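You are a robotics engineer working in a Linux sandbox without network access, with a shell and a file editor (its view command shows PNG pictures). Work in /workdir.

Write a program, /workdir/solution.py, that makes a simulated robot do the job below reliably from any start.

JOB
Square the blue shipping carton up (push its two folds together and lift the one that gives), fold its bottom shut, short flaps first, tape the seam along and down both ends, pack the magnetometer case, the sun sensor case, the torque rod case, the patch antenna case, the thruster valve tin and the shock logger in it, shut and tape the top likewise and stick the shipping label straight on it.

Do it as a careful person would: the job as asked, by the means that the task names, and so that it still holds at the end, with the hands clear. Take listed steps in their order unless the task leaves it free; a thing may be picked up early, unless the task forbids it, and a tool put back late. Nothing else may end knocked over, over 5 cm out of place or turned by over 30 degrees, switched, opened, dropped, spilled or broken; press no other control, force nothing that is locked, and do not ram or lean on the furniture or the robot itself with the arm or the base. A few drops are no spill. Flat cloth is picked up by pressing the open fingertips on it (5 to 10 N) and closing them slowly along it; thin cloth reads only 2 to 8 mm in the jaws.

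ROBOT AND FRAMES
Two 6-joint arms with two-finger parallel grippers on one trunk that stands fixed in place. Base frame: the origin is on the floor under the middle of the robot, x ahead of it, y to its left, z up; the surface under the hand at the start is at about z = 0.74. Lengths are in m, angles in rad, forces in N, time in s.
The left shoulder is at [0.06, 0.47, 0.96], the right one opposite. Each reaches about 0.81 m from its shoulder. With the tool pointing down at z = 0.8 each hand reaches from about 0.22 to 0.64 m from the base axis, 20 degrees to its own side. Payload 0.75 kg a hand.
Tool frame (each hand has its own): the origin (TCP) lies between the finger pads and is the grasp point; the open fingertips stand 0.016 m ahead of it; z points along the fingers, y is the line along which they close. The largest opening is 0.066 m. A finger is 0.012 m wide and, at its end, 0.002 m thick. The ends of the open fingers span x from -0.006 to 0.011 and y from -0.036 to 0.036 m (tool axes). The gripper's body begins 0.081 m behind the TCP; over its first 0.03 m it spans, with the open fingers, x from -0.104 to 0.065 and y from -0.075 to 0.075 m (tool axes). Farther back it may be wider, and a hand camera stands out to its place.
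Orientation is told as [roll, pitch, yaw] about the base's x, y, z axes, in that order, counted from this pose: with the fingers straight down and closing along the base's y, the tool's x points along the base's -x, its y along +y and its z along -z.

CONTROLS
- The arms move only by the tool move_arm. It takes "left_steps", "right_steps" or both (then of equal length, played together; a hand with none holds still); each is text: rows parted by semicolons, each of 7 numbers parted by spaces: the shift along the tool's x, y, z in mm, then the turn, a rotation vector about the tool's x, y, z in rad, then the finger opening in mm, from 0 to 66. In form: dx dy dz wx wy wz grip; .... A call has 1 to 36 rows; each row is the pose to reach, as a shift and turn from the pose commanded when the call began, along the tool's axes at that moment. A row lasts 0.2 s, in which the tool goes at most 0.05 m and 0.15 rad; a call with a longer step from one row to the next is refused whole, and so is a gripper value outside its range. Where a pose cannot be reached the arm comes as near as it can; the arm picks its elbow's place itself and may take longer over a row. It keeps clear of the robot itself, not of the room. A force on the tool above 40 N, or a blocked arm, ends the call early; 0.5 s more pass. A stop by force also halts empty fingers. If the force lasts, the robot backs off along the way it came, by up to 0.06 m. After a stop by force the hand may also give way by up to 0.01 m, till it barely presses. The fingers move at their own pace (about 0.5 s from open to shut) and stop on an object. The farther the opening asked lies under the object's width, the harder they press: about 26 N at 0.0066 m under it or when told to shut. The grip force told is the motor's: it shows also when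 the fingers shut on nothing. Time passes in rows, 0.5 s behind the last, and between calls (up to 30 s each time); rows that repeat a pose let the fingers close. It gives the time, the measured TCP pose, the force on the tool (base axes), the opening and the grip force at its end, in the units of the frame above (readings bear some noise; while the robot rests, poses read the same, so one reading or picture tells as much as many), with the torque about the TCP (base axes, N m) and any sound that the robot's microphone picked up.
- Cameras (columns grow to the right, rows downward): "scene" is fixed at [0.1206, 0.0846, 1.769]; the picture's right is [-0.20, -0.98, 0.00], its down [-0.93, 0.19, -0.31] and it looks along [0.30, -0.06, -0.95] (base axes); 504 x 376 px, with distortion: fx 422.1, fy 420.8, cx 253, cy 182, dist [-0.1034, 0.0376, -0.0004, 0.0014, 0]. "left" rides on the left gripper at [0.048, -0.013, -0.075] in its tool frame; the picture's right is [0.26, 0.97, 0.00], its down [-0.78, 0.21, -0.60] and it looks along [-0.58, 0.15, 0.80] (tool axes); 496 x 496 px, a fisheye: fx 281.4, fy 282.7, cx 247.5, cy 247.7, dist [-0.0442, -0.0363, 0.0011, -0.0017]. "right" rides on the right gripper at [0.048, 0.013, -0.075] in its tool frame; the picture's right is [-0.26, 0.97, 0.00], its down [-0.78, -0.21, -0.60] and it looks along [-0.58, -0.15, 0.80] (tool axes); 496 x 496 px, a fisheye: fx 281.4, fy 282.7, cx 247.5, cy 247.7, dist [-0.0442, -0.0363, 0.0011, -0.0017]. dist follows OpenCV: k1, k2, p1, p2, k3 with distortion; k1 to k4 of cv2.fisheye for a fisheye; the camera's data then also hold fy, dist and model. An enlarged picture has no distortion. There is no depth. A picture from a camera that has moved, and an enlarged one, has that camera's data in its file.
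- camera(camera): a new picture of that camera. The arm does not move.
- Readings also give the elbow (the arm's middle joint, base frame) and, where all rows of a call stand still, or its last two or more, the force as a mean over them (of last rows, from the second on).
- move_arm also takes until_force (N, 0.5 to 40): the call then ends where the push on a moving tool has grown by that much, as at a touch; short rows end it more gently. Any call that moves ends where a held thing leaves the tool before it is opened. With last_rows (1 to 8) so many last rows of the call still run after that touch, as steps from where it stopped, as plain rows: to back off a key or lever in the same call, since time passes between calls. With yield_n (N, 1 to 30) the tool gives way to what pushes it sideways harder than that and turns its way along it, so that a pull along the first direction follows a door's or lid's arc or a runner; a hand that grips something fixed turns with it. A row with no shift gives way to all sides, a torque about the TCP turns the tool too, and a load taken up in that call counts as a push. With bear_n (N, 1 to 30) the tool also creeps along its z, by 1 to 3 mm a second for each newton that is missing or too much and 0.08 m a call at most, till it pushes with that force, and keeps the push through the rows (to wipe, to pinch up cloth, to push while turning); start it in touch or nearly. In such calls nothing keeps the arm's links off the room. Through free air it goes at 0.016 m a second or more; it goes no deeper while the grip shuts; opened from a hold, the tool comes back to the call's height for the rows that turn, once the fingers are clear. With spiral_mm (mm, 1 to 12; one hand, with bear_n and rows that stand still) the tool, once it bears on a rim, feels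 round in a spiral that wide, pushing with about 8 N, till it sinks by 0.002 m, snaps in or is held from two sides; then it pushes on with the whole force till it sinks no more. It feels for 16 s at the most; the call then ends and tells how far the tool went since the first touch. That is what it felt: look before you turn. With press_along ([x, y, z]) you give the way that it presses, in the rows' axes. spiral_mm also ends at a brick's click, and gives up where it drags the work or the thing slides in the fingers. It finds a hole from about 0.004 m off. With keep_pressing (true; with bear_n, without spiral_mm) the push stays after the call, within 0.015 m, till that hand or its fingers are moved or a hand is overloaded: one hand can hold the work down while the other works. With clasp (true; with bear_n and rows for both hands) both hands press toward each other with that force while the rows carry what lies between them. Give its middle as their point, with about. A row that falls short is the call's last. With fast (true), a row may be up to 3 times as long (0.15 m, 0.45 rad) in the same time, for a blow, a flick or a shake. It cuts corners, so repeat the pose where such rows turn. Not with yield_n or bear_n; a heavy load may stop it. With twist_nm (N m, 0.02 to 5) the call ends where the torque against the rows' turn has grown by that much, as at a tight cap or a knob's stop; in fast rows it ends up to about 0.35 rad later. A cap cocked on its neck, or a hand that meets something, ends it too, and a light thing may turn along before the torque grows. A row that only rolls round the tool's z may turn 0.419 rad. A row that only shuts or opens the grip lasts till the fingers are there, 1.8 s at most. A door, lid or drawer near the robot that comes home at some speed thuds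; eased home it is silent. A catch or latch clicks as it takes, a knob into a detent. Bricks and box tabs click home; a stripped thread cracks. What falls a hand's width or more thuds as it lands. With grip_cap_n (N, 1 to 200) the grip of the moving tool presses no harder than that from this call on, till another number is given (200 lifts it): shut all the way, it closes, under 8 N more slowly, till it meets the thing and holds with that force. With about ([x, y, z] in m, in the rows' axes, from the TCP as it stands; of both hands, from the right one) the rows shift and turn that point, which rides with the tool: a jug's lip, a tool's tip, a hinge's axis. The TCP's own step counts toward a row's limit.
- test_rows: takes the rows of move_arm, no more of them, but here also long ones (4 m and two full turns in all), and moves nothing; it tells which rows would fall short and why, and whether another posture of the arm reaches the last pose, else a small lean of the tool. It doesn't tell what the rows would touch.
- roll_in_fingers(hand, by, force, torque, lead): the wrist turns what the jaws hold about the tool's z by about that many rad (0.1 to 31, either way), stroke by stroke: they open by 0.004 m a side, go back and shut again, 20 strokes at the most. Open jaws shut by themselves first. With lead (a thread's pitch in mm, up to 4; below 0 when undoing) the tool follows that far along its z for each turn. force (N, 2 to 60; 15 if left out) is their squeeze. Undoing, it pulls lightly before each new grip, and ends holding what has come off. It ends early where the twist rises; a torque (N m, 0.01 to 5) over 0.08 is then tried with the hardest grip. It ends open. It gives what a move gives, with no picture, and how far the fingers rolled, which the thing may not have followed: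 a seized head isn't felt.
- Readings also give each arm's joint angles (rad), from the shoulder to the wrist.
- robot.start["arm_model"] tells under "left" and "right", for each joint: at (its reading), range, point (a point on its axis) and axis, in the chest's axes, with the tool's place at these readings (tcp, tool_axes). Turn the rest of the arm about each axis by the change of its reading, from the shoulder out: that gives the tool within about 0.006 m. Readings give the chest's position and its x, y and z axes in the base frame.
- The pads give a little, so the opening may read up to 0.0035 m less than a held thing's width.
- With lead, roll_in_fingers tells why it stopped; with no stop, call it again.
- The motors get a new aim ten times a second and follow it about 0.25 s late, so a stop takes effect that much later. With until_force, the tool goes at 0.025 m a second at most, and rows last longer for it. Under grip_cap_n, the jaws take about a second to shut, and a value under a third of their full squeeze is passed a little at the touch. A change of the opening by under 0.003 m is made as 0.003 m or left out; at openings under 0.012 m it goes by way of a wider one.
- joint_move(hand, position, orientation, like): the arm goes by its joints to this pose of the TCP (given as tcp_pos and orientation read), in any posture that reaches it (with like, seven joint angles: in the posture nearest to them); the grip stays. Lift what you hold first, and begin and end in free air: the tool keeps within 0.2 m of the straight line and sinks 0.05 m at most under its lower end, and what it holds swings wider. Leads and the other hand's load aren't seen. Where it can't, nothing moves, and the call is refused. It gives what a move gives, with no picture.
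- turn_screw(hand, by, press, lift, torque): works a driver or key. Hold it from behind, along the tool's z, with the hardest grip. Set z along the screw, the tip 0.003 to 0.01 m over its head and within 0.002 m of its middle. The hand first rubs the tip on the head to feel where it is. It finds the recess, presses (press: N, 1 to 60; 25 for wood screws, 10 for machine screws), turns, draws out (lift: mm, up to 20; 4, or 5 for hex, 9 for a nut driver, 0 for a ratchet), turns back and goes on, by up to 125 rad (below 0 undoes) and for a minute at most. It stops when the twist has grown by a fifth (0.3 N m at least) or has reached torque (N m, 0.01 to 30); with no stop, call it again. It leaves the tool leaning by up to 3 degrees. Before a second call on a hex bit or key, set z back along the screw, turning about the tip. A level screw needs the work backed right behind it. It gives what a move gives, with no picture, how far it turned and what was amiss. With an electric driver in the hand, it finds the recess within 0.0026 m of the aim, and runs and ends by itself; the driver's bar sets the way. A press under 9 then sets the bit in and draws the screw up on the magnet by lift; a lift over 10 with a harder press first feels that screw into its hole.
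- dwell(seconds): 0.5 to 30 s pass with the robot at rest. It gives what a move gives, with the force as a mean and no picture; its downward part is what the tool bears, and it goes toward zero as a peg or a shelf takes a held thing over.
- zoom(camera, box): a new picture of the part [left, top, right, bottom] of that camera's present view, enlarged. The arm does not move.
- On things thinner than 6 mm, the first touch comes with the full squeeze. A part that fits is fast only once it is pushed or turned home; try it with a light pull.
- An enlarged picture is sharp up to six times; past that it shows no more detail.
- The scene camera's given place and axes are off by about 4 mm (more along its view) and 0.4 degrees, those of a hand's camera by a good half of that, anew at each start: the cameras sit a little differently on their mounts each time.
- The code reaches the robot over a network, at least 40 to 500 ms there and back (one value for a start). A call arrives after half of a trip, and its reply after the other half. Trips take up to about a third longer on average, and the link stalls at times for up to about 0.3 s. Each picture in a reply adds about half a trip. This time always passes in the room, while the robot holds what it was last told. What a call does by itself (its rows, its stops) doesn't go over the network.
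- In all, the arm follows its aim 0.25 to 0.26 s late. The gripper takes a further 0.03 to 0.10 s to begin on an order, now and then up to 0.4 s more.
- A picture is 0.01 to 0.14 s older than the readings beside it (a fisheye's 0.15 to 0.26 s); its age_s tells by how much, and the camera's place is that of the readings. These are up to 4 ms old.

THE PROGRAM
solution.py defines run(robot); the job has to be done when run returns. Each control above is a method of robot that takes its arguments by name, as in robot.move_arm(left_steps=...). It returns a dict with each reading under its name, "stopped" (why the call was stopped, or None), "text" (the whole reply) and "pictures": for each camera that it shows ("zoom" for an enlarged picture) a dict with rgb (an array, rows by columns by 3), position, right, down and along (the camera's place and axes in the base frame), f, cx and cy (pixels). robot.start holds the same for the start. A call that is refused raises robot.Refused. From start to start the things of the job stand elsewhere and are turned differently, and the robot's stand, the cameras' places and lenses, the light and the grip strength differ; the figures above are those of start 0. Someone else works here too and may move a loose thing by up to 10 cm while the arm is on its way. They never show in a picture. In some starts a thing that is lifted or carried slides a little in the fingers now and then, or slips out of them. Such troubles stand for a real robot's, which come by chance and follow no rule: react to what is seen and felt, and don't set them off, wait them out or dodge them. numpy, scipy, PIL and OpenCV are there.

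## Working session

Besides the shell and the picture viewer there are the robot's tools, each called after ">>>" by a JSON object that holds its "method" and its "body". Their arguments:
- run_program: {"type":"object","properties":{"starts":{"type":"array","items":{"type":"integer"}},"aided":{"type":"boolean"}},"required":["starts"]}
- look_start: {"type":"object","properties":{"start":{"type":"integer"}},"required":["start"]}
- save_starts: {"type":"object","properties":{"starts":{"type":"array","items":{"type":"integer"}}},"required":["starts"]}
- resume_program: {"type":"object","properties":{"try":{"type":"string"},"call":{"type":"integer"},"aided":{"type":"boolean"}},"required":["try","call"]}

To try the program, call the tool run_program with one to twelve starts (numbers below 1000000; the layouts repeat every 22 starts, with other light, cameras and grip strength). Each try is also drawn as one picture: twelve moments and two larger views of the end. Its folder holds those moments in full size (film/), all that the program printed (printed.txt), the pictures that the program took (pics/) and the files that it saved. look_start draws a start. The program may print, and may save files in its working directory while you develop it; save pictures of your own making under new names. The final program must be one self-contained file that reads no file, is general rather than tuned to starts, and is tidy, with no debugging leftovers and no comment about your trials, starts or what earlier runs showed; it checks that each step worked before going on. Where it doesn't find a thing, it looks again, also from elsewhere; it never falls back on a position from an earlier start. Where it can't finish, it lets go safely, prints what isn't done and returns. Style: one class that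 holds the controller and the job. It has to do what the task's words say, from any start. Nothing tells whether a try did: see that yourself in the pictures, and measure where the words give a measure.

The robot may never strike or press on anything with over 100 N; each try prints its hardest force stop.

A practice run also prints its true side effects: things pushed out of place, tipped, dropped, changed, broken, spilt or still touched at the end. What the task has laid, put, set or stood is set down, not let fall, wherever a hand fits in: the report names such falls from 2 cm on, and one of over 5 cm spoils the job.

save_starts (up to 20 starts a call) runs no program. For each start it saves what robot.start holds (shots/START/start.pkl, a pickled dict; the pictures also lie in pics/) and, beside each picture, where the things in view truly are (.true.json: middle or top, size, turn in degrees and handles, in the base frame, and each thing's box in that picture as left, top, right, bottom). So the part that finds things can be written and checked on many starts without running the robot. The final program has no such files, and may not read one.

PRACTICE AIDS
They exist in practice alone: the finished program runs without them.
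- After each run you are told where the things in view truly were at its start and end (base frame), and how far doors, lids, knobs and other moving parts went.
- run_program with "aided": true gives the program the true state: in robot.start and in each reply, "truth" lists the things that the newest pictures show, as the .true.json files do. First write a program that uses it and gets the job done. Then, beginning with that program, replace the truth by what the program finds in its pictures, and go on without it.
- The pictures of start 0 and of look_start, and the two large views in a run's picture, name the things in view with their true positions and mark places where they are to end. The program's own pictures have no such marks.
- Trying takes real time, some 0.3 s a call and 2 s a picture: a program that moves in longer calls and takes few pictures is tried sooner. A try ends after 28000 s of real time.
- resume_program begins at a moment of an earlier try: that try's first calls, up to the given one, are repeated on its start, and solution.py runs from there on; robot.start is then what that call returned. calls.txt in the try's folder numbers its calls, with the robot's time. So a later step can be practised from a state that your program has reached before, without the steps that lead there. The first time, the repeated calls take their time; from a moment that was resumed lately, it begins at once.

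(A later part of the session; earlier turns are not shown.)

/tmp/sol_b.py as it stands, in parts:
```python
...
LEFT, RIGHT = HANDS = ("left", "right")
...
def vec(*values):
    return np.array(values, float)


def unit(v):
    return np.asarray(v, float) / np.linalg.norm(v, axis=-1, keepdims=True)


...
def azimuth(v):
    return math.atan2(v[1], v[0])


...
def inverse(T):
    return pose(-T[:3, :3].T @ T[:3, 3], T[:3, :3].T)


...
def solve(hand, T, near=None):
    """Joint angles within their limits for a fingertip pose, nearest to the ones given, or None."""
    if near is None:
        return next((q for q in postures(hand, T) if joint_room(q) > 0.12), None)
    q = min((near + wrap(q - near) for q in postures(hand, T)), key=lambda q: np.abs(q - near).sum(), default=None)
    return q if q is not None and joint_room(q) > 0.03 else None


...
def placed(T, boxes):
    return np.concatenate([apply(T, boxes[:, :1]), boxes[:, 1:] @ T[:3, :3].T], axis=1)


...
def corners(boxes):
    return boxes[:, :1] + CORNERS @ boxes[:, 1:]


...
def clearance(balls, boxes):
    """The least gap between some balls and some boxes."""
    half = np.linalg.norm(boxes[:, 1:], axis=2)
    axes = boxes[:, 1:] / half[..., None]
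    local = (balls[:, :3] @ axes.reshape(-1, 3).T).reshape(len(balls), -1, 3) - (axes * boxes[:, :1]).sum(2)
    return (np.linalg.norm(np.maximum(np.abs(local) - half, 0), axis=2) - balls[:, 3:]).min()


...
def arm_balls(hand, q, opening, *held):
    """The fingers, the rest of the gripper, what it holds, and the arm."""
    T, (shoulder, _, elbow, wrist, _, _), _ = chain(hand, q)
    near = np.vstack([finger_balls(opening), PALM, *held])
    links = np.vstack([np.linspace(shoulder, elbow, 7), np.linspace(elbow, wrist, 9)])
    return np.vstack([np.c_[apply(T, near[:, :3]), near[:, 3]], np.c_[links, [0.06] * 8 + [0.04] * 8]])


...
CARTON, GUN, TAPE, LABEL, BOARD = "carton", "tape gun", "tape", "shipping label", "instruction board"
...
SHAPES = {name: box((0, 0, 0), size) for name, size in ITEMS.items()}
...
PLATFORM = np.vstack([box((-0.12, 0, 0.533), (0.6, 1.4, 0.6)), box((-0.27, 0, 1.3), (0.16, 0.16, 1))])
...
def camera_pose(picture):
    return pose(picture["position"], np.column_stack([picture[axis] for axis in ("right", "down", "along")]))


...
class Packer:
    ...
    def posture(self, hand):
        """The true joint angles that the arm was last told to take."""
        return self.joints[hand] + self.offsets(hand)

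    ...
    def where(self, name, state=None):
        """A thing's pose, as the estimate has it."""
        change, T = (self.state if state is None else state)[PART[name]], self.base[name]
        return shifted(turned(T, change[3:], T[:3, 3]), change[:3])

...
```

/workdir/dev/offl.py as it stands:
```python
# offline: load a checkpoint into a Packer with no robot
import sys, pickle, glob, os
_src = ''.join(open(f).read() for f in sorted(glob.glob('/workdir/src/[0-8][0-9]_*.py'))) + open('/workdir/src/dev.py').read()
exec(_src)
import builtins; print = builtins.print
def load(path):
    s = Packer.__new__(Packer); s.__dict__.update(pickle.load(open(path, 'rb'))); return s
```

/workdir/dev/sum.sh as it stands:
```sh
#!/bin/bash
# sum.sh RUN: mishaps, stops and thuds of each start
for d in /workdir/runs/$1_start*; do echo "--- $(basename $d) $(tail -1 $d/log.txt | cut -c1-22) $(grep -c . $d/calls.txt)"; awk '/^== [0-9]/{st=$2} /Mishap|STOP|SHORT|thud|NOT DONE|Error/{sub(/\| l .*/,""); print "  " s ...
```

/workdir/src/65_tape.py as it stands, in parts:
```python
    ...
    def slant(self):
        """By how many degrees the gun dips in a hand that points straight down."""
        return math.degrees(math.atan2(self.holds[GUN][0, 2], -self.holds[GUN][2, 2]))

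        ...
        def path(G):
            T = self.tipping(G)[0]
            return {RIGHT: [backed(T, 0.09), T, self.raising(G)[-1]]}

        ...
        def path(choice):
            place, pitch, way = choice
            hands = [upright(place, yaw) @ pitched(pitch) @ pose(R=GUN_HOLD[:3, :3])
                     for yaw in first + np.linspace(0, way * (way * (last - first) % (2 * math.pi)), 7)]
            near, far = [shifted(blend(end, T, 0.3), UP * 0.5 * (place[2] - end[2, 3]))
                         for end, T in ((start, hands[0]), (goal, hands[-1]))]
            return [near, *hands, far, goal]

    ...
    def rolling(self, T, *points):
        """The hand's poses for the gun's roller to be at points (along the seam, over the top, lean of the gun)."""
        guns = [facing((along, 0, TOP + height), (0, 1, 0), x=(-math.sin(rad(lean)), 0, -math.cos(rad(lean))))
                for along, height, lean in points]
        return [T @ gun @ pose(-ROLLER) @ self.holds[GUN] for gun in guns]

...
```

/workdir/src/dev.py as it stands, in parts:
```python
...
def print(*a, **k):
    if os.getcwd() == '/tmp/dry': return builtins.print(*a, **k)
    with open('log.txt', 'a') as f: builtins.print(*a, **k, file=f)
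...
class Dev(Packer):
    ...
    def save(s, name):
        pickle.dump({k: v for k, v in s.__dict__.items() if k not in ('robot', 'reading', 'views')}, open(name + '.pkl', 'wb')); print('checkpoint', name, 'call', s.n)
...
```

```bash
cd /workdir; dev/sum.sh 160 2>&1 | cut -c1-260; for s in 208 198 156 175 147 227 1061 214 215 216 217 218; do echo $s $(grep -h "^END" runs/160_start$s/log.txt | awk '{print $2":"$3}') $(grep -h ^LEAN runs/160_start$s/log.txt | awk '{print $(NF-1)}' | tr -d ']' ); done; python3 dev/rips2.py 160
```

```text
--- 160_start1061 [618] t=1491 end | l [ 618
--- 160_start147 [692] t=1662 end | l [ 692
  8: [306] t=780 STOP stopped in row 7 (left hand): the held thing left the tool; the commanded pose is now the measured o 
  8: Mishap: the magnetometer case slipped out of the left hand.
  14:       <493 thud>
  14: [493] t=1165 STOP stopped in row 29 (right hand): the held thing left the tool; the commanded pose is now the measured 
  14: Mishap: the tape gun slipped out of the right hand.
  14: [544] t=1285 STOP stopped in row 16 (right hand): the held thing left the tool; the commanded pose is now the measured 
  14: Mishap: the tape gun slipped out of the right hand.
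--- 160_start156 [690] t=1704 end | l [ 690
--- 160_start175 [654] t=1794 end | l [ 654
--- 160_start198 [611] t=1495 end | l [ 611
--- 160_start208 [648] t=1710 end | l [ 648
  2: Mishap: the fingers don't get round the torque rod case.
--- 160_start214 [622] t=1580 end | l [ 622
--- 160_start215 [658] t=1634 end | l [ 658
--- 160_start216 [614] t=1567 end | l [ 614
--- 160_start217 [600] t=1540 end | l [ 600
  11: SHORT 354 ["left hand out of reach, approached as far as the arm can: row 15 (row 15: the arm can't take that pose from this posture; short by 0.024 m and 0.07 rad)"]
--- 160_start218 [647] t=1552 end | l [ 647
  4: SHORT 142 ["left hand out of reach, approached as far as the arm can: row 17 (row 17: the arm can't take that pose from this posture; short by 0.028 m and 0.087 rad)"]
--- 160_start227 [667] t=1653 end | l [ 667
  11: Mishap: the patch antenna case isn't between the fingers.
208 left:taped right:taped left:taped right:taped -60. -60. 82. 82. -56. -60. 78. 66.
198 left:taped right:taped left:taped right:taped -60. -60. 82. 82. -48. -52. 78. 66.
156 left:taped right:taped left:BARE left:taped right:taped -60. -60. 66. 66. -56. -60. 66. 66. -56. -60. 70. 66.
175 left:taped right:taped left:taped right:taped -60. -60. 82. 82. -56. -60. 78. 66.
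147 left:taped right:taped left:taped right:taped -60. -60. 70. 70. -48. -60. 78. 66.
227 left:taped right:taped left:taped right:taped -60. -60. 78. 78. -48. -60. 78. 66.
1061 left:taped right:taped left:taped right:taped -60. -60. 82. 82. -56. -60. 78. 66.
214 left:taped right:taped left:taped right:taped -60. -60. 82. 82. -56. -60. 78. 66.
215 left:taped right:taped left:taped right:taped -60. -60. 82. 82. -56. -60. 78. 66.
216 left:taped right:taped left:taped right:taped -60. -60. 82. 82. -56. -60. 78. 66.
217 left:taped right:taped left:taped right:taped -60. -60. 70. 70. -52. -60. 78. 66.
218 left:taped right:taped left:taped right:taped -60. -60. 82. 82. -48. -60. 78. 66.
('14', 'L', 'snap, rip') 1 ez 14.0 gap 23.2 grip 22 ['160/156']
('14', 'R', 'snap, rip') 7 ez -0.4 gap 22.5 grip 25 ['160/208', '160/214', '160/215', '160/216']
('15', 'R', 'snap, rip') 1 ez 0.0 gap 22.6 grip 22 ['160/156']
('5', 'L', 'rip') 5 ez -1.0 gap 23.2 grip 23 ['160/147', '160/156', '160/175', '160/214']
('5', 'L', 'rip, rip') 7 ez -1.0 gap 22.3 grip 28 ['160/216', '160/217', '160/218', '160/227']
('5', 'R', 'rip') 10 ez -1.4 gap 22.6 grip 26 ['160/215', '160/217', '160/218', '160/227']
('5', 'R', 'rip, rip') 1 ez -2.0 gap 21.8 grip 33 ['160/216']
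```

```bash
cd /workdir; cat > dev/walls.py <<'E'
import sys,glob
from PIL import Image, ImageDraw
run=sys.argv[1]; ds=sorted(glob.glob(f'/workdir/runs/{run}_start*'))
if len(sys.argv)>2: ds=[d for d in ds if d.split('start')[-1] in sys.argv[2:]]
W=150; rows=[sorted(glob.glob(d+'/w0*.png')) for d in ds]; n=max(map(len,rows))
im=Image.new('RGB',(2*n*W+10,W*((len(ds)+1)//2)),'white'); dr=ImageDraw.Draw(im)
for i,(d,r) in enumerate(zip(ds,rows)):
    for j,f in enumerate(r):
        x,y=(i%2)*(n*W+10)+j*W,(i//2)*W; im.paste(Image.open(f).resize((W-2,W-2)),(x,y)); dr.text((x+2,y+2),d.split('start')[-1]+f[-10:-4],fill='yellow')
im.save('/tmp/a.png')
E
python3 dev/walls.py 160
```

```text
(no output)
```

View /tmp/a.png

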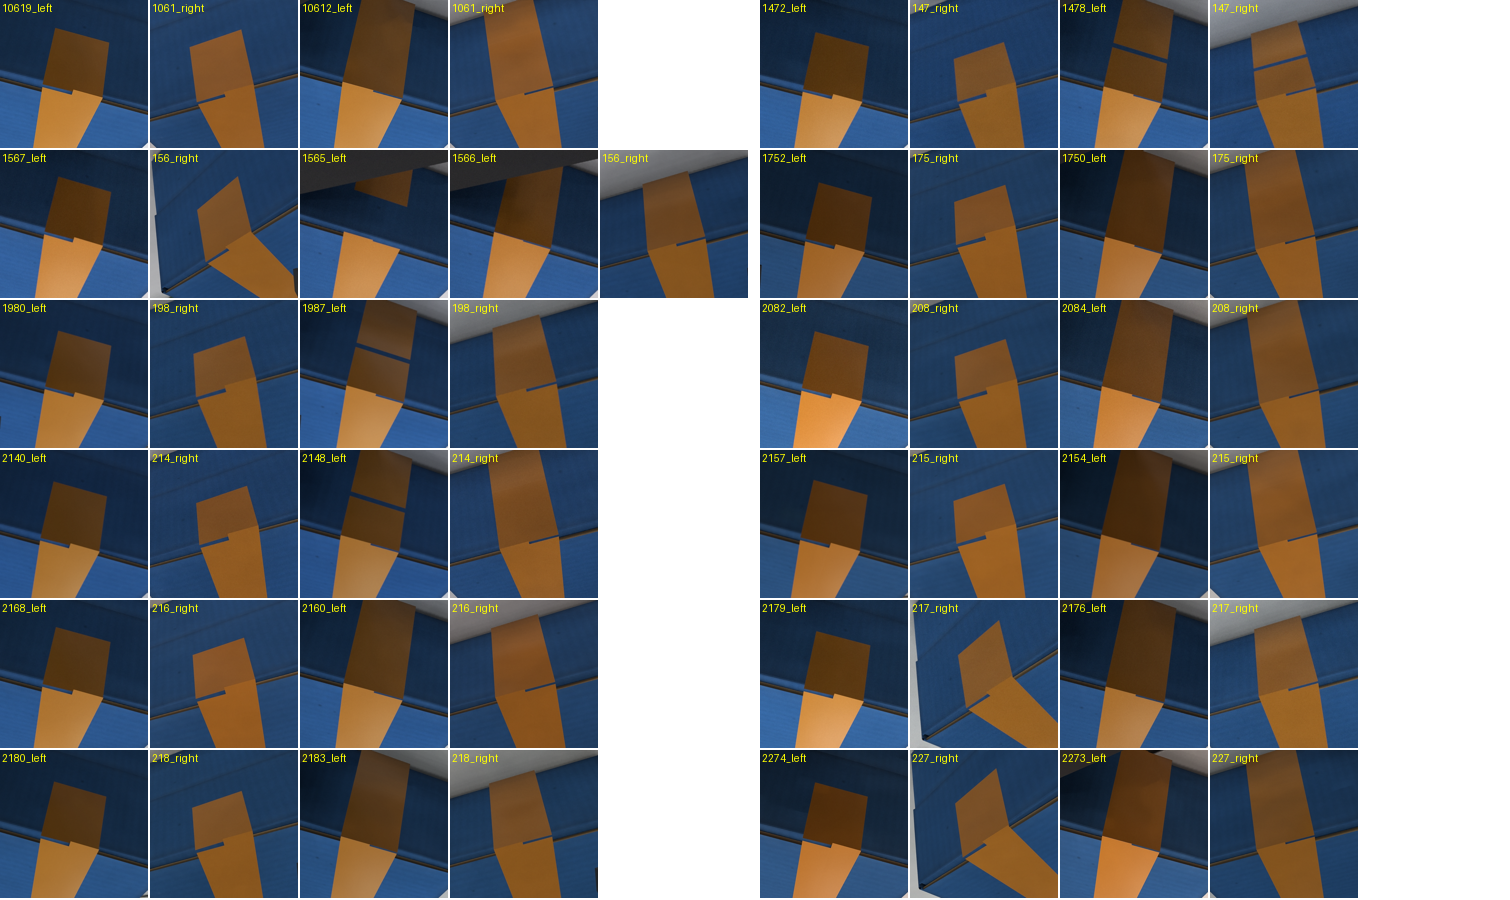

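```bash
cd /workdir; cp -r src dev/src_final2; grep -n "" runs/160_start156/log.txt | sed -n '/== 14/,/== 16/p' | grep -A14 "LEAN \[ 0.155 -0.048" | cut -c1-20,75-200; grep -h "^NOTE" runs/160_start156/log.txt; cat > /tmp/a2.py <<'E'
exec(open('/workdir/dev/offl.py').read())
for f in ('160_start156','154_start200','154_start190','160_start198'):
    s=load(f'/workdir/runs/{f}/s14.pkl'); T=s.where(CARTON); print(f,T[:3,3],round(math.degrees(azimuth(T[:3,0]))),s.slant())
    for h in (-0.005,-0.02,-0.035,-0.048):
        for al in (0.155,0.135):
            P=s.rolling(T,(al,h,66))[0]; q=solve(RIGHT,P,s.posture(RIGHT))
            G=P@inverse(s.holds[GUN]); c=corners(placed(G,SHAPES[GUN])).reshape(-1,3); o=c[c[:,0]<0.18]
            print('  ',h,al,'hand',P[:3,3],'%.3f'%clearance(arm_balls(RIGHT,q,0.022),PLATFORM),'gun lowest over platform',o[o[:,2].argmin()])
E
python3 /tmp/a2.py
```

```text
478:LEAN [ 0.155 -0.
479:[519] t=1273 mv .7 | r [0.066 0.075 0.946] e[2 0 3] F[ 5 -7 -2] g21.7/22
480:  [521] fit tape -0.3  1.7  0.9]
481:[522] t=1276 mv .7 | r [0.071 0.071 0.943] e[-1 -1 -1] F[-3  8 -6] g21.7/22
482:[523] t=1278 mv .7 | r [0.082 0.064 0.942] e[-1 -1 -2] F[-4  8 -6] g21.7/22
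483:[524] t=1279 mv .7 | r [0.085 0.062 0.943] e[-1 -1 -1] F[-4  8 -6] g21.7/22
484:[525] t=1280 mv .7 | r [0.085 0.061 0.943] e[-3  0 -1] F[-4  8 -6] g21.7/22
485:[526] t=1281 mv .7 | r [0.086 0.06  0.943] e[-5  0 -1] F[-4  9 -6] g21.7/22
486:[527] t=1282 mv .7 | r [0.088 0.059 0.943] e[-5  1 -1] F[-6  8 -6] g22.0/22
487:[528] t=1283 mv .7 | r [0.09  0.057 0.943] e[-6  1 -1] F[-7 10 -7] g22.0/22
488:[529] t=1284 mv .7 | r [0.092 0.057 0.943] e[-7  2  0] F[-8  8 -6] g22.3/22
489:      <530 snap,
490:[530] t=1288 mv .1 | r [0.096 0.058 0.915] e[-6  5 14] F[-5  1  9] g23.2/22
491:[531] t=1292 mv .1 | r [0.1   0.056 0.942] e[ 4 -1  2] F[ 4 -2 -6] g21.7/22
492:      <532 snap>
--
556:LEAN [ 0.155 -0.
557:[607] t=1514 mv .4 | r [0.062 0.075 0.934] e[ 2 -1  1] F[ 6 -7 -2] g21.7/21
558:  [609] fit tape -0.3  1.6  0.9]
559:  [611] fit tape -0.3  1.6  0.9]
560:[612] t=1518 mv .4 | r [0.064 0.073 0.934] e[-1  0  2] F[-4  9 -5] g21.7/21
561:[613] t=1520 mv .4 | r [0.076 0.064 0.93 ] e[-1 -1 -2] F[-4  8 -7] g21.7/22
562:[614] t=1521 mv .4 | r [0.078 0.063 0.93 ] e[-1 -1 -3] F[-4  8 -7] g21.7/21
563:[615] t=1522 mv .4 | r [0.08  0.061 0.93 ] e[-1 -1 -2] F[-4  8 -7] g21.7/22
564:[616] t=1523 mv .4 | r [0.081 0.06  0.931] e[-3 -1 -2] F[-4  8 -8] g21.7/22
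565:[617] t=1524 mv .4 | r [0.082 0.059 0.931] e[-5  0 -1] F[-5  9 -6] g21.7/22
566:[618] t=1525 mv .4 | r [0.083 0.058 0.932] e[-6  0 -1] F[-6 10 -7] g22.0/22
567:[619] t=1526 mv .4 | r [0.085 0.056 0.932] e[-7  0 -1] F[-6 10 -6] g22.0/22
568:[620] t=1527 mv .4 | r [0.087 0.054 0.932] e[-7  0 -1] F[-7 10 -6] g22.6/22
569:      <621 rip, 
570:[621] t=1530 mv .1 | r [0.094 0.054 0.913] e[-10   5  13] F[-6  6  8] g22.6/22
NOTE 0.35,0.00,90 
NOTE 0.32,-0.08,148 
NOTE 0.35,-0.00,92 
NOTE 0.33,-0.10,148 
160_start156 [ 0.325 -0.1    0.792] 148 42.616088805862404
   -0.005 0.155 hand [0.066 0.072 0.944] 0.020 gun lowest over platform [ 0.179 -0.041  0.827]
   -0.005 0.135 hand [0.083 0.061 0.944] 0.037 gun lowest over platform [0.164 0.033 0.882]
   -0.02 0.155 hand [0.066 0.072 0.929] 0.020 gun lowest over platform [ 0.179 -0.041  0.812]
   -0.02 0.135 hand [0.083 0.061 0.929] 0.037 gun lowest over platform [0.164 0.033 0.867]
   -0.035 0.155 hand [0.066 0.072 0.914] 0.020 gun lowest over platform [ 0.179 -0.041  0.797]
   -0.035 0.135 hand [0.083 0.061 0.914] 0.035 gun lowest over platform [0.164 0.033 0.852]
   -0.048 0.155 hand [0.066 0.072 0.901] 0.020 gun lowest over platform [ 0.179 -0.041  0.784]
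   -0.048 0.135 hand [0.083 0.061 0.901] 0.022 gun lowest over platform [0.164 0.033 0.839]
154_start200 [ 0.327 -0.097  0.792] 151 45.40184261674918
   -0.005 0.155 hand [0.06  0.063 0.945] 0.014 gun lowest over platform [ 0.178 -0.046  0.827]
   -0.005 0.135 hand [0.077 0.053 0.945] 0.031 gun lowest over platform [0.159 0.028 0.882]
   -0.02 0.155 hand [0.06  0.063 0.93 ] 0.014 gun lowest over platform [ 0.178 -0.046  0.812]
   -0.02 0.135 hand [0.077 0.053 0.93 ] 0.031 gun lowest over platform [0.159 0.028 0.867]
   -0.035 0.155 hand [0.06  0.063 0.915] 0.014 gun lowest over platform [ 0.178 -0.046  0.797]
   -0.035 0.135 hand [0.077 0.053 0.915] 0.031 gun lowest over platform [0.159 0.028 0.852]
   -0.048 0.155 hand [0.06  0.063 0.902] 0.014 gun lowest over platform [ 0.178 -0.046  0.784]
   -0.048 0.135 hand [0.077 0.053 0.902] 0.024 gun lowest over platform [0.159 0.028 0.839]
154_start190 [ 0.325 -0.072  0.792] 145 41.87793817015194
   -0.005 0.155 hand [0.074 0.112 0.943] 0.024 gun lowest over platform [ 0.175 -0.002  0.831]
   -0.005 0.135 hand [0.09  0.1   0.943] 0.041 gun lowest over platform [0.17  0.068 0.882]
   -0.02 0.155 hand [0.074 0.112 0.928] 0.024 gun lowest over platform [ 0.175 -0.002  0.816]
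   -0.02 0.135 hand [0.09  0.1   0.928] 0.041 gun lowest over platform [0.17  0.068 0.867]
   -0.035 0.155 hand [0.074 0.112 0.913] 0.024 gun lowest over platform [ 0.175 -0.002  0.801]
   -0.035 0.135 hand [0.09  0.1   0.913] 0.033 gun lowest over platform [0.17  0.068 0.852]
   -0.048 0.155 hand [0.074 0.112 0.9  ] 0.020 gun lowest over platform [ 0.175 -0.002  0.788]
   -0.048 0.135 hand [0.09 0.1  0.9 ] 0.020 gun lowest over platform [0.17  0.068 0.839]
160_start198 [ 0.348 -0.135  0.792] 144 43.33966997021555
   -0.005 0.155 hand [0.103 0.055 0.945] 0.051 gun lowest over platform [0.18  0.019 0.882]
   -0.005 0.135 hand [0.119 0.043 0.945] 0.065 gun lowest over platform [ 0.164 -0.036  0.882]
   -0.02 0.155 hand [0.103 0.055 0.93 ] 0.050 gun lowest over platform [0.18  0.019 0.867]
   -0.02 0.135 hand [0.119 0.043 0.93 ] 0.050 gun lowest over platform [ 0.164 -0.036  0.867]
   -0.035 0.155 hand [0.103 0.055 0.915] 0.035 gun lowest over platform [0.18  0.019 0.852]
   -0.035 0.135 hand [0.119 0.043 0.915] 0.035 gun lowest over platform [ 0.164 -0.036  0.852]
   -0.048 0.155 hand [0.103 0.055 0.902] 0.022 gun lowest over platform [0.18  0.019 0.839]
   -0.048 0.135 hand [0.119 0.043 0.902] 0.022 gun lowest over platform [ 0.164 -0.036  0.839]
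```

```bash
cd /workdir; ls runs/160_start156/pics | tail -32 | tr '\n' ' '; grep -n "^END" runs/160_start156/log.txt; python3 - <<'E'
from PIL import Image
a=Image.open('/workdir/runs/160_start156/w0565_left.png') if __import__('os').path.exists('/workdir/runs/160_start156/w0565_left.png') else None
import glob
fs=sorted(glob.glob('/workdir/runs/160_start156/w0*_left.png'))
print(fs)
ims=[Image.open(fs[1]),Image.open(glob.glob('/workdir/runs/160_start156/pics/000_scene.png')[0] if glob.glob('/workdir/runs/160_start156/pics/000_scene.png') else fs[2]),Image.open('/workdir/runs/160_start156/p15.png')]
W=sum(i.width for i in ims); im=Image.new('RGB',(W,max(i.height for i in ims))); x=0
for i in ims: im.paste(i,(x,0)); x+=i.width
im.save('/tmp/a.png'); print(im.size)
E
```

```text
694_zoom.json 694_zoom.png 701_zoom.json 701_zoom.png 702_zoom.json 702_zoom.png 705_zoom.json 705_zoom.png 707_zoom.json 707_zoom.png 710_zoom.json 710_zoom.png 713_zoom.json 713_zoom.png 715_zoom.json 715_zoom.png 717_zoom.json 717_zoom.png 718_zoom.json 718_zoom.png 721_zoom.json 721_zoom.png 728_zoom.json 728_zoom.png 729_zoom.json 729_zoom.png 750_zoom.json 750_zoom.png 751_zoom.json 751_zoom.png 752_zoom.json 752_zoom.png 220:END left taped 247
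225:END right taped 254
511:END left BARE 555
588:END left taped 646
593:END right taped 653
['/workdir/runs/160_start156/w0247_left.png', '/workdir/runs/160_start156/w0555_left.png', '/workdir/runs/160_start156/w0646_left.png']
(1504, 496)
```

View /tmp/a.png

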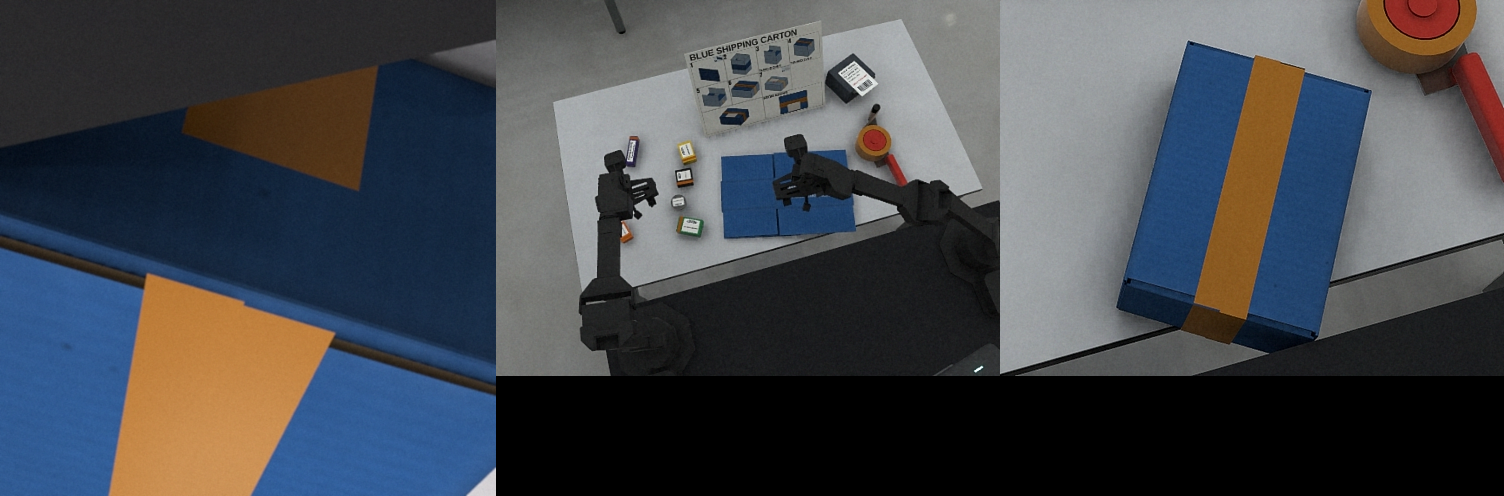

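```bash
cd /workdir; cat > /tmp/a3.py <<'E'
exec(open('/workdir/dev/offl.py').read())
import json
from PIL import Image
d='/workdir/runs/160_start156/'
def match(name):
    a=np.asarray(Image.open(d+name).convert('RGB')).astype(int)
    for f in sorted(glob.glob(d+'pics/*_zoom.png'))[::-1]:
        b=np.asarray(Image.open(f).convert('RGB')).astype(int)
        if a.shape==b.shape and np.abs(a-b).mean()<1: return json.load(open(f[:-4]+'.json'))
s=load(d+'s15.pkl')
planes=[]
for name,px in (('w0555_left.png',[(0,147),(440,54)]),('p15.png',[(195,375),(500,286)])):
    j=match(name); T=camera_pose(j)
    if 'left' in name: print('told cam',T[:3,3])
    r=[T[:3,:3]@vec((u-j['cx'])/j['f'],(v-j['cy'])/j['f'],1) for u,v in px]; n=unit(np.cross(*r)); planes.append((n,n@T[:3,3])); print(n)
print(np.linalg.solve([planes[0][0],planes[1][0],[0,1,0]],[planes[0][1],planes[1][1],-0.05]))
E
python3 /tmp/a3.py
```

```text
told cam [0.073 0.042 0.978]
[ 0.773 -0.066  0.63 ]
[-0.989 -0.009 -0.149]
[ 0.18  -0.05   0.838]
```

```bash
cd /workdir/src; diff -r ../dev/src_final1 . | grep -v "^Only\|dev.py" | sed -n 1,140p | cut -c1-130; cat [0-8][0-9]_*.py > ../solution.py; cp ../solution.py ../dev/final2.py; md5sum ../solution.py; awk 'length>120' ../solution.py; python3 -m pyflakes ../solution.py 2>&1 | head; grep -n "open(\|pickle\|truth\|/workdir" ../solution.py; wc -l ../solution.py
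```

```text
diff -r ../dev/src_final1/05_shapes.py ./05_shapes.py
85a86
> TAPE_DEPTHS = np.linspace(0.008, 0.032, 9)  # how far under the top of an end wall the tape is looked for
diff -r ../dev/src_final1/65_tape.py ./65_tape.py
263,264c263,264
<     def tape_wall(self, side, first, last, leans):
<         """Tape an end wall from one height to another. The squarer the gun stands, the less it pries the fingers."""
---
>     def before_wall(self, side, height, leans):
>         """The point before an end wall with the squarest lean there is room for, which pries the fingers least."""
266c266,267
<             return {RIGHT: self.rolling(self.where(CARTON), (side * 0.155, first, lean), (side * 0.135, -0.058, lean))}
---
>             points = (side * 0.155, height, lean), (side * 0.135, height - 0.005, lean)
>             return {RIGHT: self.rolling(self.where(CARTON), *points)}
267a269
>         roll_hangs_low = side < 0
269c271
<             lean = self.easiest("", leans, path, CARTON, least=0.39, most=0.4)[0]
---
>             lean = self.easiest("", leans, path, CARTON, least=0.39, most=0.4, laden=roll_hangs_low)[0]
272c274,279
<         return self.tape_stretch(vec(side * 0.155, first, lean), vec(-side, 0, 0), 0.004, vec(0, last - first, 0))
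---
>         return vec(side * 0.155, height, lean)
> 
>     def tape_wall(self, side, heights, leans):
>         """Tape an end wall from one height to another."""
>         first, last = [self.before_wall(side, height, leans) for height in heights]
>         return self.tape_stretch(first, vec(-side, 0, 0), 0.004, last - first)
312c319
<         along = self.tape_wall(-1, -0.042, 0.002, (-60, -56, -52, -48))[0]
---
>         along = self.tape_wall(-1, (-0.042, 0.002), (-60, -56, -52, -48))[0]
317c324
<         along, height, _ = self.tape_wall(1, -0.005, -0.048, (82, 78, 74, 70, 66))
---
>         along, height, _ = self.tape_wall(1, (-0.005, -0.048), (82, 78, 74, 70, 66))
327a335,362
> 
>     def end_is_bare(self, hand, side):
>         """Look at an end wall from the hand on its side. Tells whether blue shows where the tape should come down."""
>         def strip():
>             return apply(self.where(CARTON), [(side * (LENGTH / 2 + CARD), 0, TOP - depth) for depth in TAPE_DEPTHS])
> 
>         def path(choice):
>             turn, tilt, distance = choice
>             toward = rot(UP * rad(turn)) @ self.where(CARTON)[:3, 0] * -side
>             return {hand: [backed(pointing(strip().mean(0), toward, tilt, x=-toward), distance)]}
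> 
>         self.see_carton()
>         choices = itertools.product((0, 25, -25, 45, -45), (35, 22), (0.13, 0.17))
>         q = self.easiest("look at the carton's end", choices, path, opening=OPEN, most=0.7)[1]
>         self.travel(hand, q[hand], OPEN)
>         self.see(CARTON, hand, 0.01)
>         blue = self.looks_like(CARTON, strip(), hand, 0.05) > 0.5
>         self.park(hand)
>         return blue.sum() > 1
> 
>     def finish_taping(self):
>         """Put the gun back and see that the tape comes down both end walls. If it doesn't, tape once more."""
>         self.return_gun()
>         if any(self.end_is_bare(*end) for end in SIDES):
>             self.shut_and_tape()
>             self.return_gun()
>             if any(self.end_is_bare(*end) for end in SIDES):
>                 raise Failed("the tape doesn't come down both ends")
diff -r ../dev/src_final1/80_job.py ./80_job.py
64,66c64,67
<                 ("put the tape gun down", self.return_gun), ("turn the carton over", self.turn_over),
<                 *[("pack the " + name, self.pack, name) for name in ITEMS],
<                 ("shut and tape the top", self.shut_and_tape), ("put the tape gun back", self.return_gun),
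---
>                 ("put the gun down and check the tape", self.finish_taping),
>                 ("turn the carton over", self.turn_over), *[("pack the " + name, self.pack, name) for name in ITEMS],
>                 ("shut and tape the top", self.shut_and_tape),
>                 ("put the gun back and check the tape", self.finish_taping),
71c72
<         """Do the steps in their order, up to one that fails; a tape gun that is astray doesn't hold up the rest."""
---
>         """Do the steps in their order, up to one that fails; a flaw in the tape or the gun's place holds nothing up."""
76c77
<                 stuck = stuck or step != self.return_gun
---
>                 stuck = stuck or step != self.finish_taping
145a146,155
> 
> def end_is_bare_dev(s, hand, side):
>     r = Packer.end_is_bare(s, hand, side); print('END', hand, 'BARE' if r else 'taped', s.views[-1]['n'])
>     if not os.environ.get('DRY'): Image.fromarray(s.views[-1]['rgb']).save('w%04d_%s.png' % (s.views[-1]['n'], hand))
>     return r
> Dev.end_is_bare = end_is_bare_dev
> 
> def before_wall_dev(s, *a):
>     r = Packer.before_wall(s, *a); print('LEAN', r); return r
> Dev.before_wall = before_wall_dev
diff -r ../dev/src_final1/y.py ./y.py
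7c7
<                 if step[0] != s.return_gun: break
---
>                 if step[0] != s.finish_taping: break
0aa3eca10b06b10c319ac456d7491a8d  ../solution.py
python3.13: No module named pyflakes
1267:                if self.shear() > rad(12) or self.room_to_open(self.where(CARTON)) or not self.slide_flat():
1277:    def room_to_open(self, T):
1561:    def slide_open(self, places, ease):
2387:                self.slide_open(ACROSS, self.ease_of_packing)
2547:            self.slide_open(ASLANT, self.ease_of_taping)
2621 ../solution.py
```

```bash
cd /workdir; python3 - <<'E'
import glob
from PIL import Image
ims=[]
for d in sorted(glob.glob('runs/160_start*')):
    for w in sorted(glob.glob(d+'/w0*.png'))[-2:]:
        n=w.split('/w')[-1][:4]; ims.append(Image.open(f'{d}/k{n}_carton.png').resize((300,150)))
im=Image.new('RGB',(4*304,154*6),'red')
for i,a in enumerate(ims): im.paste(a,((i%4)*304,(i//4)*154))
im.save('/tmp/a.png')
E
```

```text
(no output)
```

View /tmp/a.png

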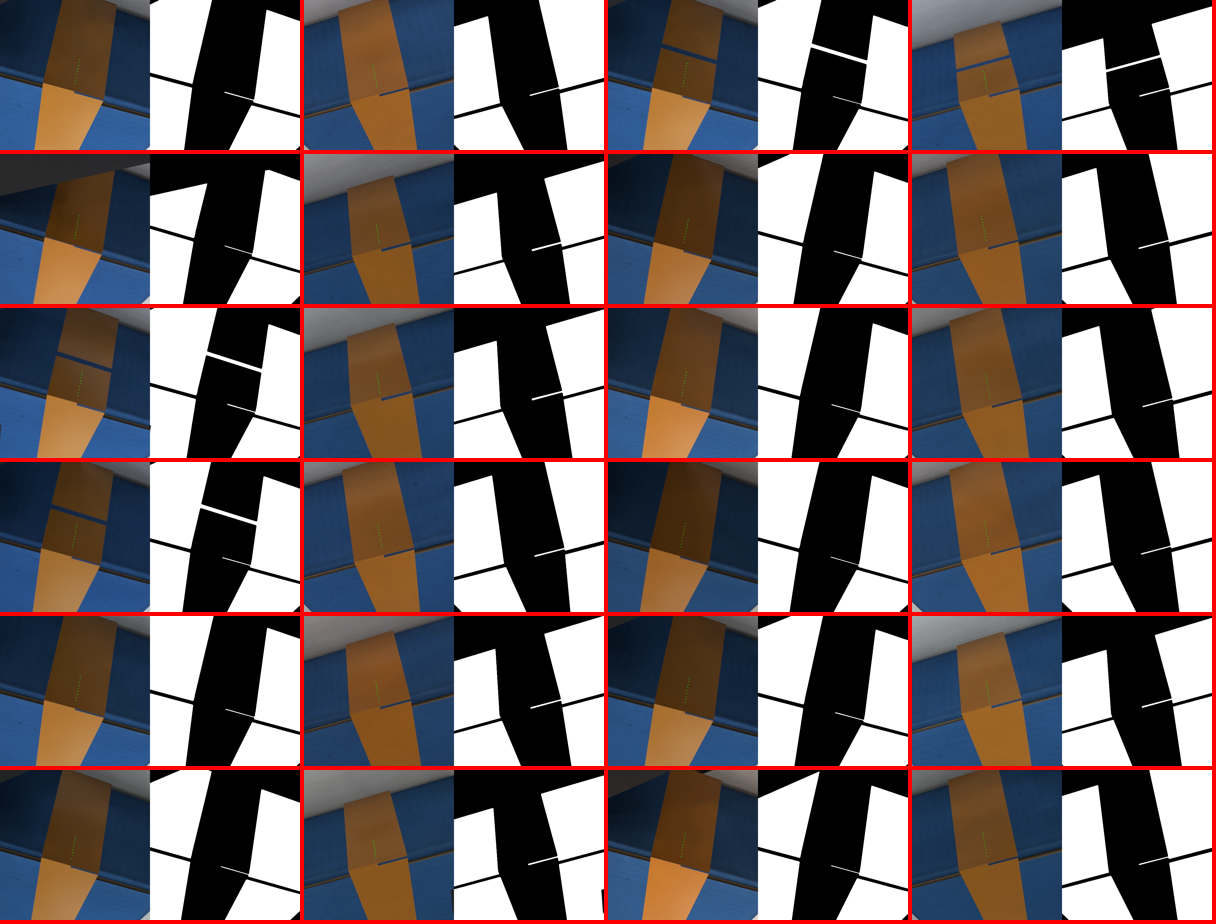

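>>> {"method": "run_program", "body": {"starts": [219,220,221,222,223,224,225,226,228,229,230,231]}}

```text
start 219: the program ran to its end; ended at 1848 s after 675 calls; force stops 0; side effects: none; picture: runs/161_start219/film.png
truly, at the start (base frame, m): magnetometer case middle [0.417, 0.339, 0.754], turned -150.0 degrees; blue shipping carton inside top [0.406, -0.053, 0.828], turned -106.0 degrees; sun sensor case middle [0.548, 0.326, 0.753], turned 133.0 degrees; torque rod case middle [0.59, 0.104, 0.754], turned -58.0 degrees; patch antenna case middle [0.491, 0.129, 0.751], turned 123.0 degrees; thruster valve tin middle [0.309, 0.13, 0.756], turned 179.0 degrees; shock logger middle [0.398, 0.216, 0.75], turned 135.0 degrees; shipping label middle [0.776, -0.411, 0.815], turned -110.0 degrees; blue shipping carton back bottom flap middle [0.311, -0.202, 0.752], turned to 0.0 degrees (shut 90.0, open 0.0); blue shipping carton front bottom flap middle [0.359, -0.039, 0.742], turned to 0.0 degrees (shut 90.0, open 0.0); blue shipping carton left bottom flap middle [0.373, -0.007, 0.749], turned to 0.0 degrees (shut 90.0, open 0.0); blue shipping carton back wall middle [0.401, -0.229, 0.752], turned to 178.0 degrees (shut 90.0, open 0.0); blue shipping carton left wall middle [0.459, -0.032, 0.749], turned to 2.0 degrees (shut 90.0, open 0.0); blue shipping carton back top flap middle [0.492, -0.255, 0.752], turned to 0.0 degrees (shut 90.0, open 0.0); blue shipping carton left top flap middle [0.545, -0.057, 0.749], turned to 0.0 degrees (shut 90.0, open 0.0); blue shipping carton front top flap middle [0.539, -0.092, 0.742], turned to 0.0 degrees (shut 90.0, open 0.0)
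truly, at the end (base frame, m): blue shipping carton middle [0.399, -0.065, 0.792], turned -38.0 degrees; magnetometer case middle [0.433, -0.145, 0.761], turned 146.0 degrees; blue shipping carton inside top [0.345, -0.133, 0.748], turned -38.0 degrees; sun sensor case middle [0.372, -0.098, 0.756], turned -38.0 degrees; torque rod case middle [0.382, -0.192, 0.761], turned -36.0 degrees; patch antenna case middle [0.305, -0.049, 0.758], turned 147.0 degrees; thruster valve tin middle [0.319, -0.152, 0.759], turned -123.0 degrees; shock logger middle [0.263, -0.11, 0.757], turned -37.0 degrees; shipping label middle [0.315, -0.161, 0.846], turned 52.0 degrees; red tape gun middle [0.422, -0.505, 0.769], turned -24.0 degrees
truly, parts that move: blue shipping carton back bottom flap turns from 90 (shut) to 0 (open) degrees: 0 at the start, 0 to 90.3 on the way, 90 at the end; blue shipping carton front bottom flap turns from 90 (shut) to 0 (open) degrees: 0 at the start, -0.7 to 90.3 on the way, 90 at the end; blue shipping carton left bottom flap turns from 90 (shut) to 0 (open) degrees: 0 at the start, 0 to 150 on the way, 89.8 at the end; blue shipping carton back wall turns from 90 (shut) to 0 (open) degrees: 178 at the start, 45 to 178 on the way, 89.4 at the end; blue shipping carton left wall turns from 90 (shut) to 0 (open) degrees: 2 at the start, 2 to 92.1 on the way, 90.6 at the end; blue shipping carton back top flap turns from 90 (shut) to 0 (open) degrees: 0 at the start, -1.3 to 90.4 on the way, 90 at the end; blue shipping carton left top flap turns from 90 (shut) to 0 (open) degrees: 0 at the start, 0 to 143.6 on the way, 89.9 at the end; blue shipping carton front top flap turns from 90 (shut) to 0 (open) degrees: 0 at the start, -2.2 to 90.3 on the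 way, 90.2 at the end
Mishap: the magnetometer case isn't between the fingers.
The carton is packed, taped and labelled.

start 220: the program ran to its end; ended at 1907 s after 701 calls; force stops 0; side effects: none; picture: runs/161_start220/film.png
truly, at the start (base frame, m): blue shipping carton middle [0.391, -0.018, 0.742], turned -96.0 degrees; magnetometer case middle [0.532, 0.235, 0.754], turned -41.0 degrees; blue shipping carton inside top [0.346, -0.013, 0.828], turned -96.0 degrees; sun sensor case middle [0.585, 0.082, 0.753], turned 87.0 degrees; torque rod case middle [0.401, 0.359, 0.754], turned -23.0 degrees; patch antenna case middle [0.442, 0.158, 0.751], turned 100.0 degrees; thruster valve tin middle [0.303, 0.316, 0.756], turned 8.0 degrees; shock logger middle [0.333, 0.212, 0.75], turned 44.0 degrees; shipping label middle [0.658, -0.362, 0.815], turned -92.0 degrees; blue shipping carton back wall middle [0.374, -0.187, 0.752], turned to 178.0 degrees (shut 90.0, open 0.0); blue shipping carton back bottom flap middle [0.28, -0.177, 0.752], turned to 0.0 degrees (shut 90.0, open 0.0); blue shipping carton front bottom flap middle [0.297, -0.008, 0.742], turned to 0.0 degrees (shut 90.0, open 0.0); blue shipping carton left wall middle [0.394, 0.017, 0.749], turned to 2.0 degrees (shut 90.0, open 0.0); blue shipping carton left bottom flap middle [0.305, 0.026, 0.749], turned to 0.0 degrees (shut 90.0, open 0.0); blue shipping carton back top flap middle [0.467, -0.196, 0.752], turned to 0.0 degrees (shut 90.0, open 0.0); blue shipping carton front top flap middle [0.484, -0.027, 0.742], turned to 0.0 degrees (shut 90.0, open 0.0)
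truly, at the end (base frame, m): blue shipping carton middle [0.408, -0.07, 0.792], turned -38.0 degrees; magnetometer case middle [0.43, -0.151, 0.761], turned 138.0 degrees; blue shipping carton inside top [0.355, -0.138, 0.748], turned -38.0 degrees; sun sensor case middle [0.371, -0.104, 0.758], turned 142.0 degrees; torque rod case middle [0.38, -0.2, 0.761], turned 144.0 degrees; patch antenna case middle [0.313, -0.054, 0.758], turned 57.0 degrees; thruster valve tin middle [0.315, -0.153, 0.762], turned 58.0 degrees; shock logger middle [0.27, -0.111, 0.757], turned -37.0 degrees; shipping label middle [0.326, -0.167, 0.846], turned 52.0 degrees
truly, parts that move: blue shipping carton back wall turns from 90 (shut) to 0 (open) degrees: 178 at the start, 45 to 178 on the way, 88.7 at the end; blue shipping carton back bottom flap turns from 90 (shut) to 0 (open) degrees: 0 at the start, -1.1 to 90.3 on the way, 90 at the end; blue shipping carton front bottom flap turns from 90 (shut) to 0 (open) degrees: 0 at the start, -0.3 to 90.3 on the way, 90 at the end; blue shipping carton left wall turns from 90 (shut) to 0 (open) degrees: 2 at the start, 2 to 92.1 on the way, 91.3 at the end; blue shipping carton left bottom flap turns from 90 (shut) to 0 (open) degrees: 0 at the start, 0 to 149.9 on the way, 89.7 at the end; blue shipping carton back top flap turns from 90 (shut) to 0 (open) degrees: 0 at the start, -0.9 to 90.3 on the way, 89.3 at the end; blue shipping carton front top flap turns from 90 (shut) to 0 (open) degrees: 0 at the start, -0.2 to 90.3 on the way, 90.1 at the end; blue shipping carton left top flap turns from 90 (shut) to 0 (open) degrees: 0 at the start, 0 to 143.6 on the way, 89.8 at the end
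The carton is packed, taped and labelled.

start 221: the program ran to its end; ended at 1944 s after 721 calls; force stops 0; side effects: none; picture: runs/161_start221/film.png
truly, at the start (base frame, m): blue shipping carton middle [0.402, -0.064, 0.742], turned -87.0 degrees; magnetometer case middle [0.589, 0.076, 0.754], turned 91.0 degrees; blue shipping carton inside top [0.357, -0.066, 0.828], turned -87.0 degrees; sun sensor case middle [0.314, 0.209, 0.753], turned -7.0 degrees; torque rod case middle [0.447, 0.349, 0.754], turned 1.0 degrees; patch antenna case middle [0.415, 0.176, 0.751], turned 110.0 degrees; thruster valve tin middle [0.501, 0.226, 0.756], turned -138.0 degrees; shock logger middle [0.32, 0.351, 0.75], turned 152.0 degrees; shipping label middle [0.679, -0.469, 0.815], turned -72.0 degrees; blue shipping carton back bottom flap middle [0.318, -0.239, 0.752], turned to 0.0 degrees (shut 90.0, open 0.0); blue shipping carton front bottom flap middle [0.308, -0.069, 0.742], turned to 0.0 degrees (shut 90.0, open 0.0); blue shipping carton left bottom flap middle [0.31, -0.034, 0.749], turned to 0.0 degrees (shut 90.0, open 0.0); blue shipping carton back wall middle [0.412, -0.233, 0.752], turned to 178.0 degrees (shut 90.0, open 0.0); blue shipping carton left wall middle [0.4, -0.029, 0.749], turned to 2.0 degrees (shut 90.0, open 0.0); blue shipping carton back top flap middle [0.505, -0.228, 0.752], turned to 0.0 degrees (shut 90.0, open 0.0); blue shipping carton front top flap middle [0.496, -0.058, 0.742], turned to 0.0 degrees (shut 90.0, open 0.0)
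truly, at the end (base frame, m): blue shipping carton middle [0.401, -0.062, 0.792], turned -38.0 degrees; magnetometer case middle [0.426, -0.143, 0.761], turned 142.0 degrees; blue shipping carton inside top [0.348, -0.13, 0.748], turned -38.0 degrees; sun sensor case middle [0.365, -0.094, 0.758], turned 142.0 degrees; torque rod case middle [0.383, -0.18, 0.761], turned 148.0 degrees; patch antenna case middle [0.303, -0.042, 0.758], turned -32.0 degrees; thruster valve tin middle [0.314, -0.15, 0.761], turned 92.0 degrees; shock logger middle [0.263, -0.105, 0.757], turned 137.0 degrees; shipping label middle [0.325, -0.159, 0.845], turned 53.0 degrees; red tape gun middle [0.432, -0.493, 0.769], turned 21.0 degrees
truly, parts that move: blue shipping carton back bottom flap turns from 90 (shut) to 0 (open) degrees: 0 at the start, -0.6 to 90.3 on the way, 90 at the end; blue shipping carton front bottom flap turns from 90 (shut) to 0 (open) degrees: 0 at the start, -0.2 to 90.3 on the way, 90 at the end; blue shipping carton left bottom flap turns from 90 (shut) to 0 (open) degrees: 0 at the start, 0 to 149.3 on the way, 89.7 at the end; blue shipping carton back wall turns from 90 (shut) to 0 (open) degrees: 178 at the start, 45 to 178 on the way, 89.1 at the end; blue shipping carton left wall turns from 90 (shut) to 0 (open) degrees: 2 at the start, 2 to 92.1 on the way, 90.9 at the end; blue shipping carton back top flap turns from 90 (shut) to 0 (open) degrees: 0 at the start, -1.6 to 90.3 on the way, 89.8 at the end; blue shipping carton front top flap turns from 90 (shut) to 0 (open) degrees: 0 at the start, -2.4 to 90.3 on the way, 90.2 at the end; blue shipping carton left top flap turns from 90 (shut) to 0 (open) degrees: 0 at the start, 0 to 143.6 on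 the way, 89.9 at the end
Mishap: the patch antenna case isn't between the fingers.
Mishap: the label is still on its feeder.
The carton is packed, taped and labelled.

start 222: the program ran to its end; ended at 1385 s after 584 calls; force stops 0; side effects: none; picture: runs/161_start222/film.png
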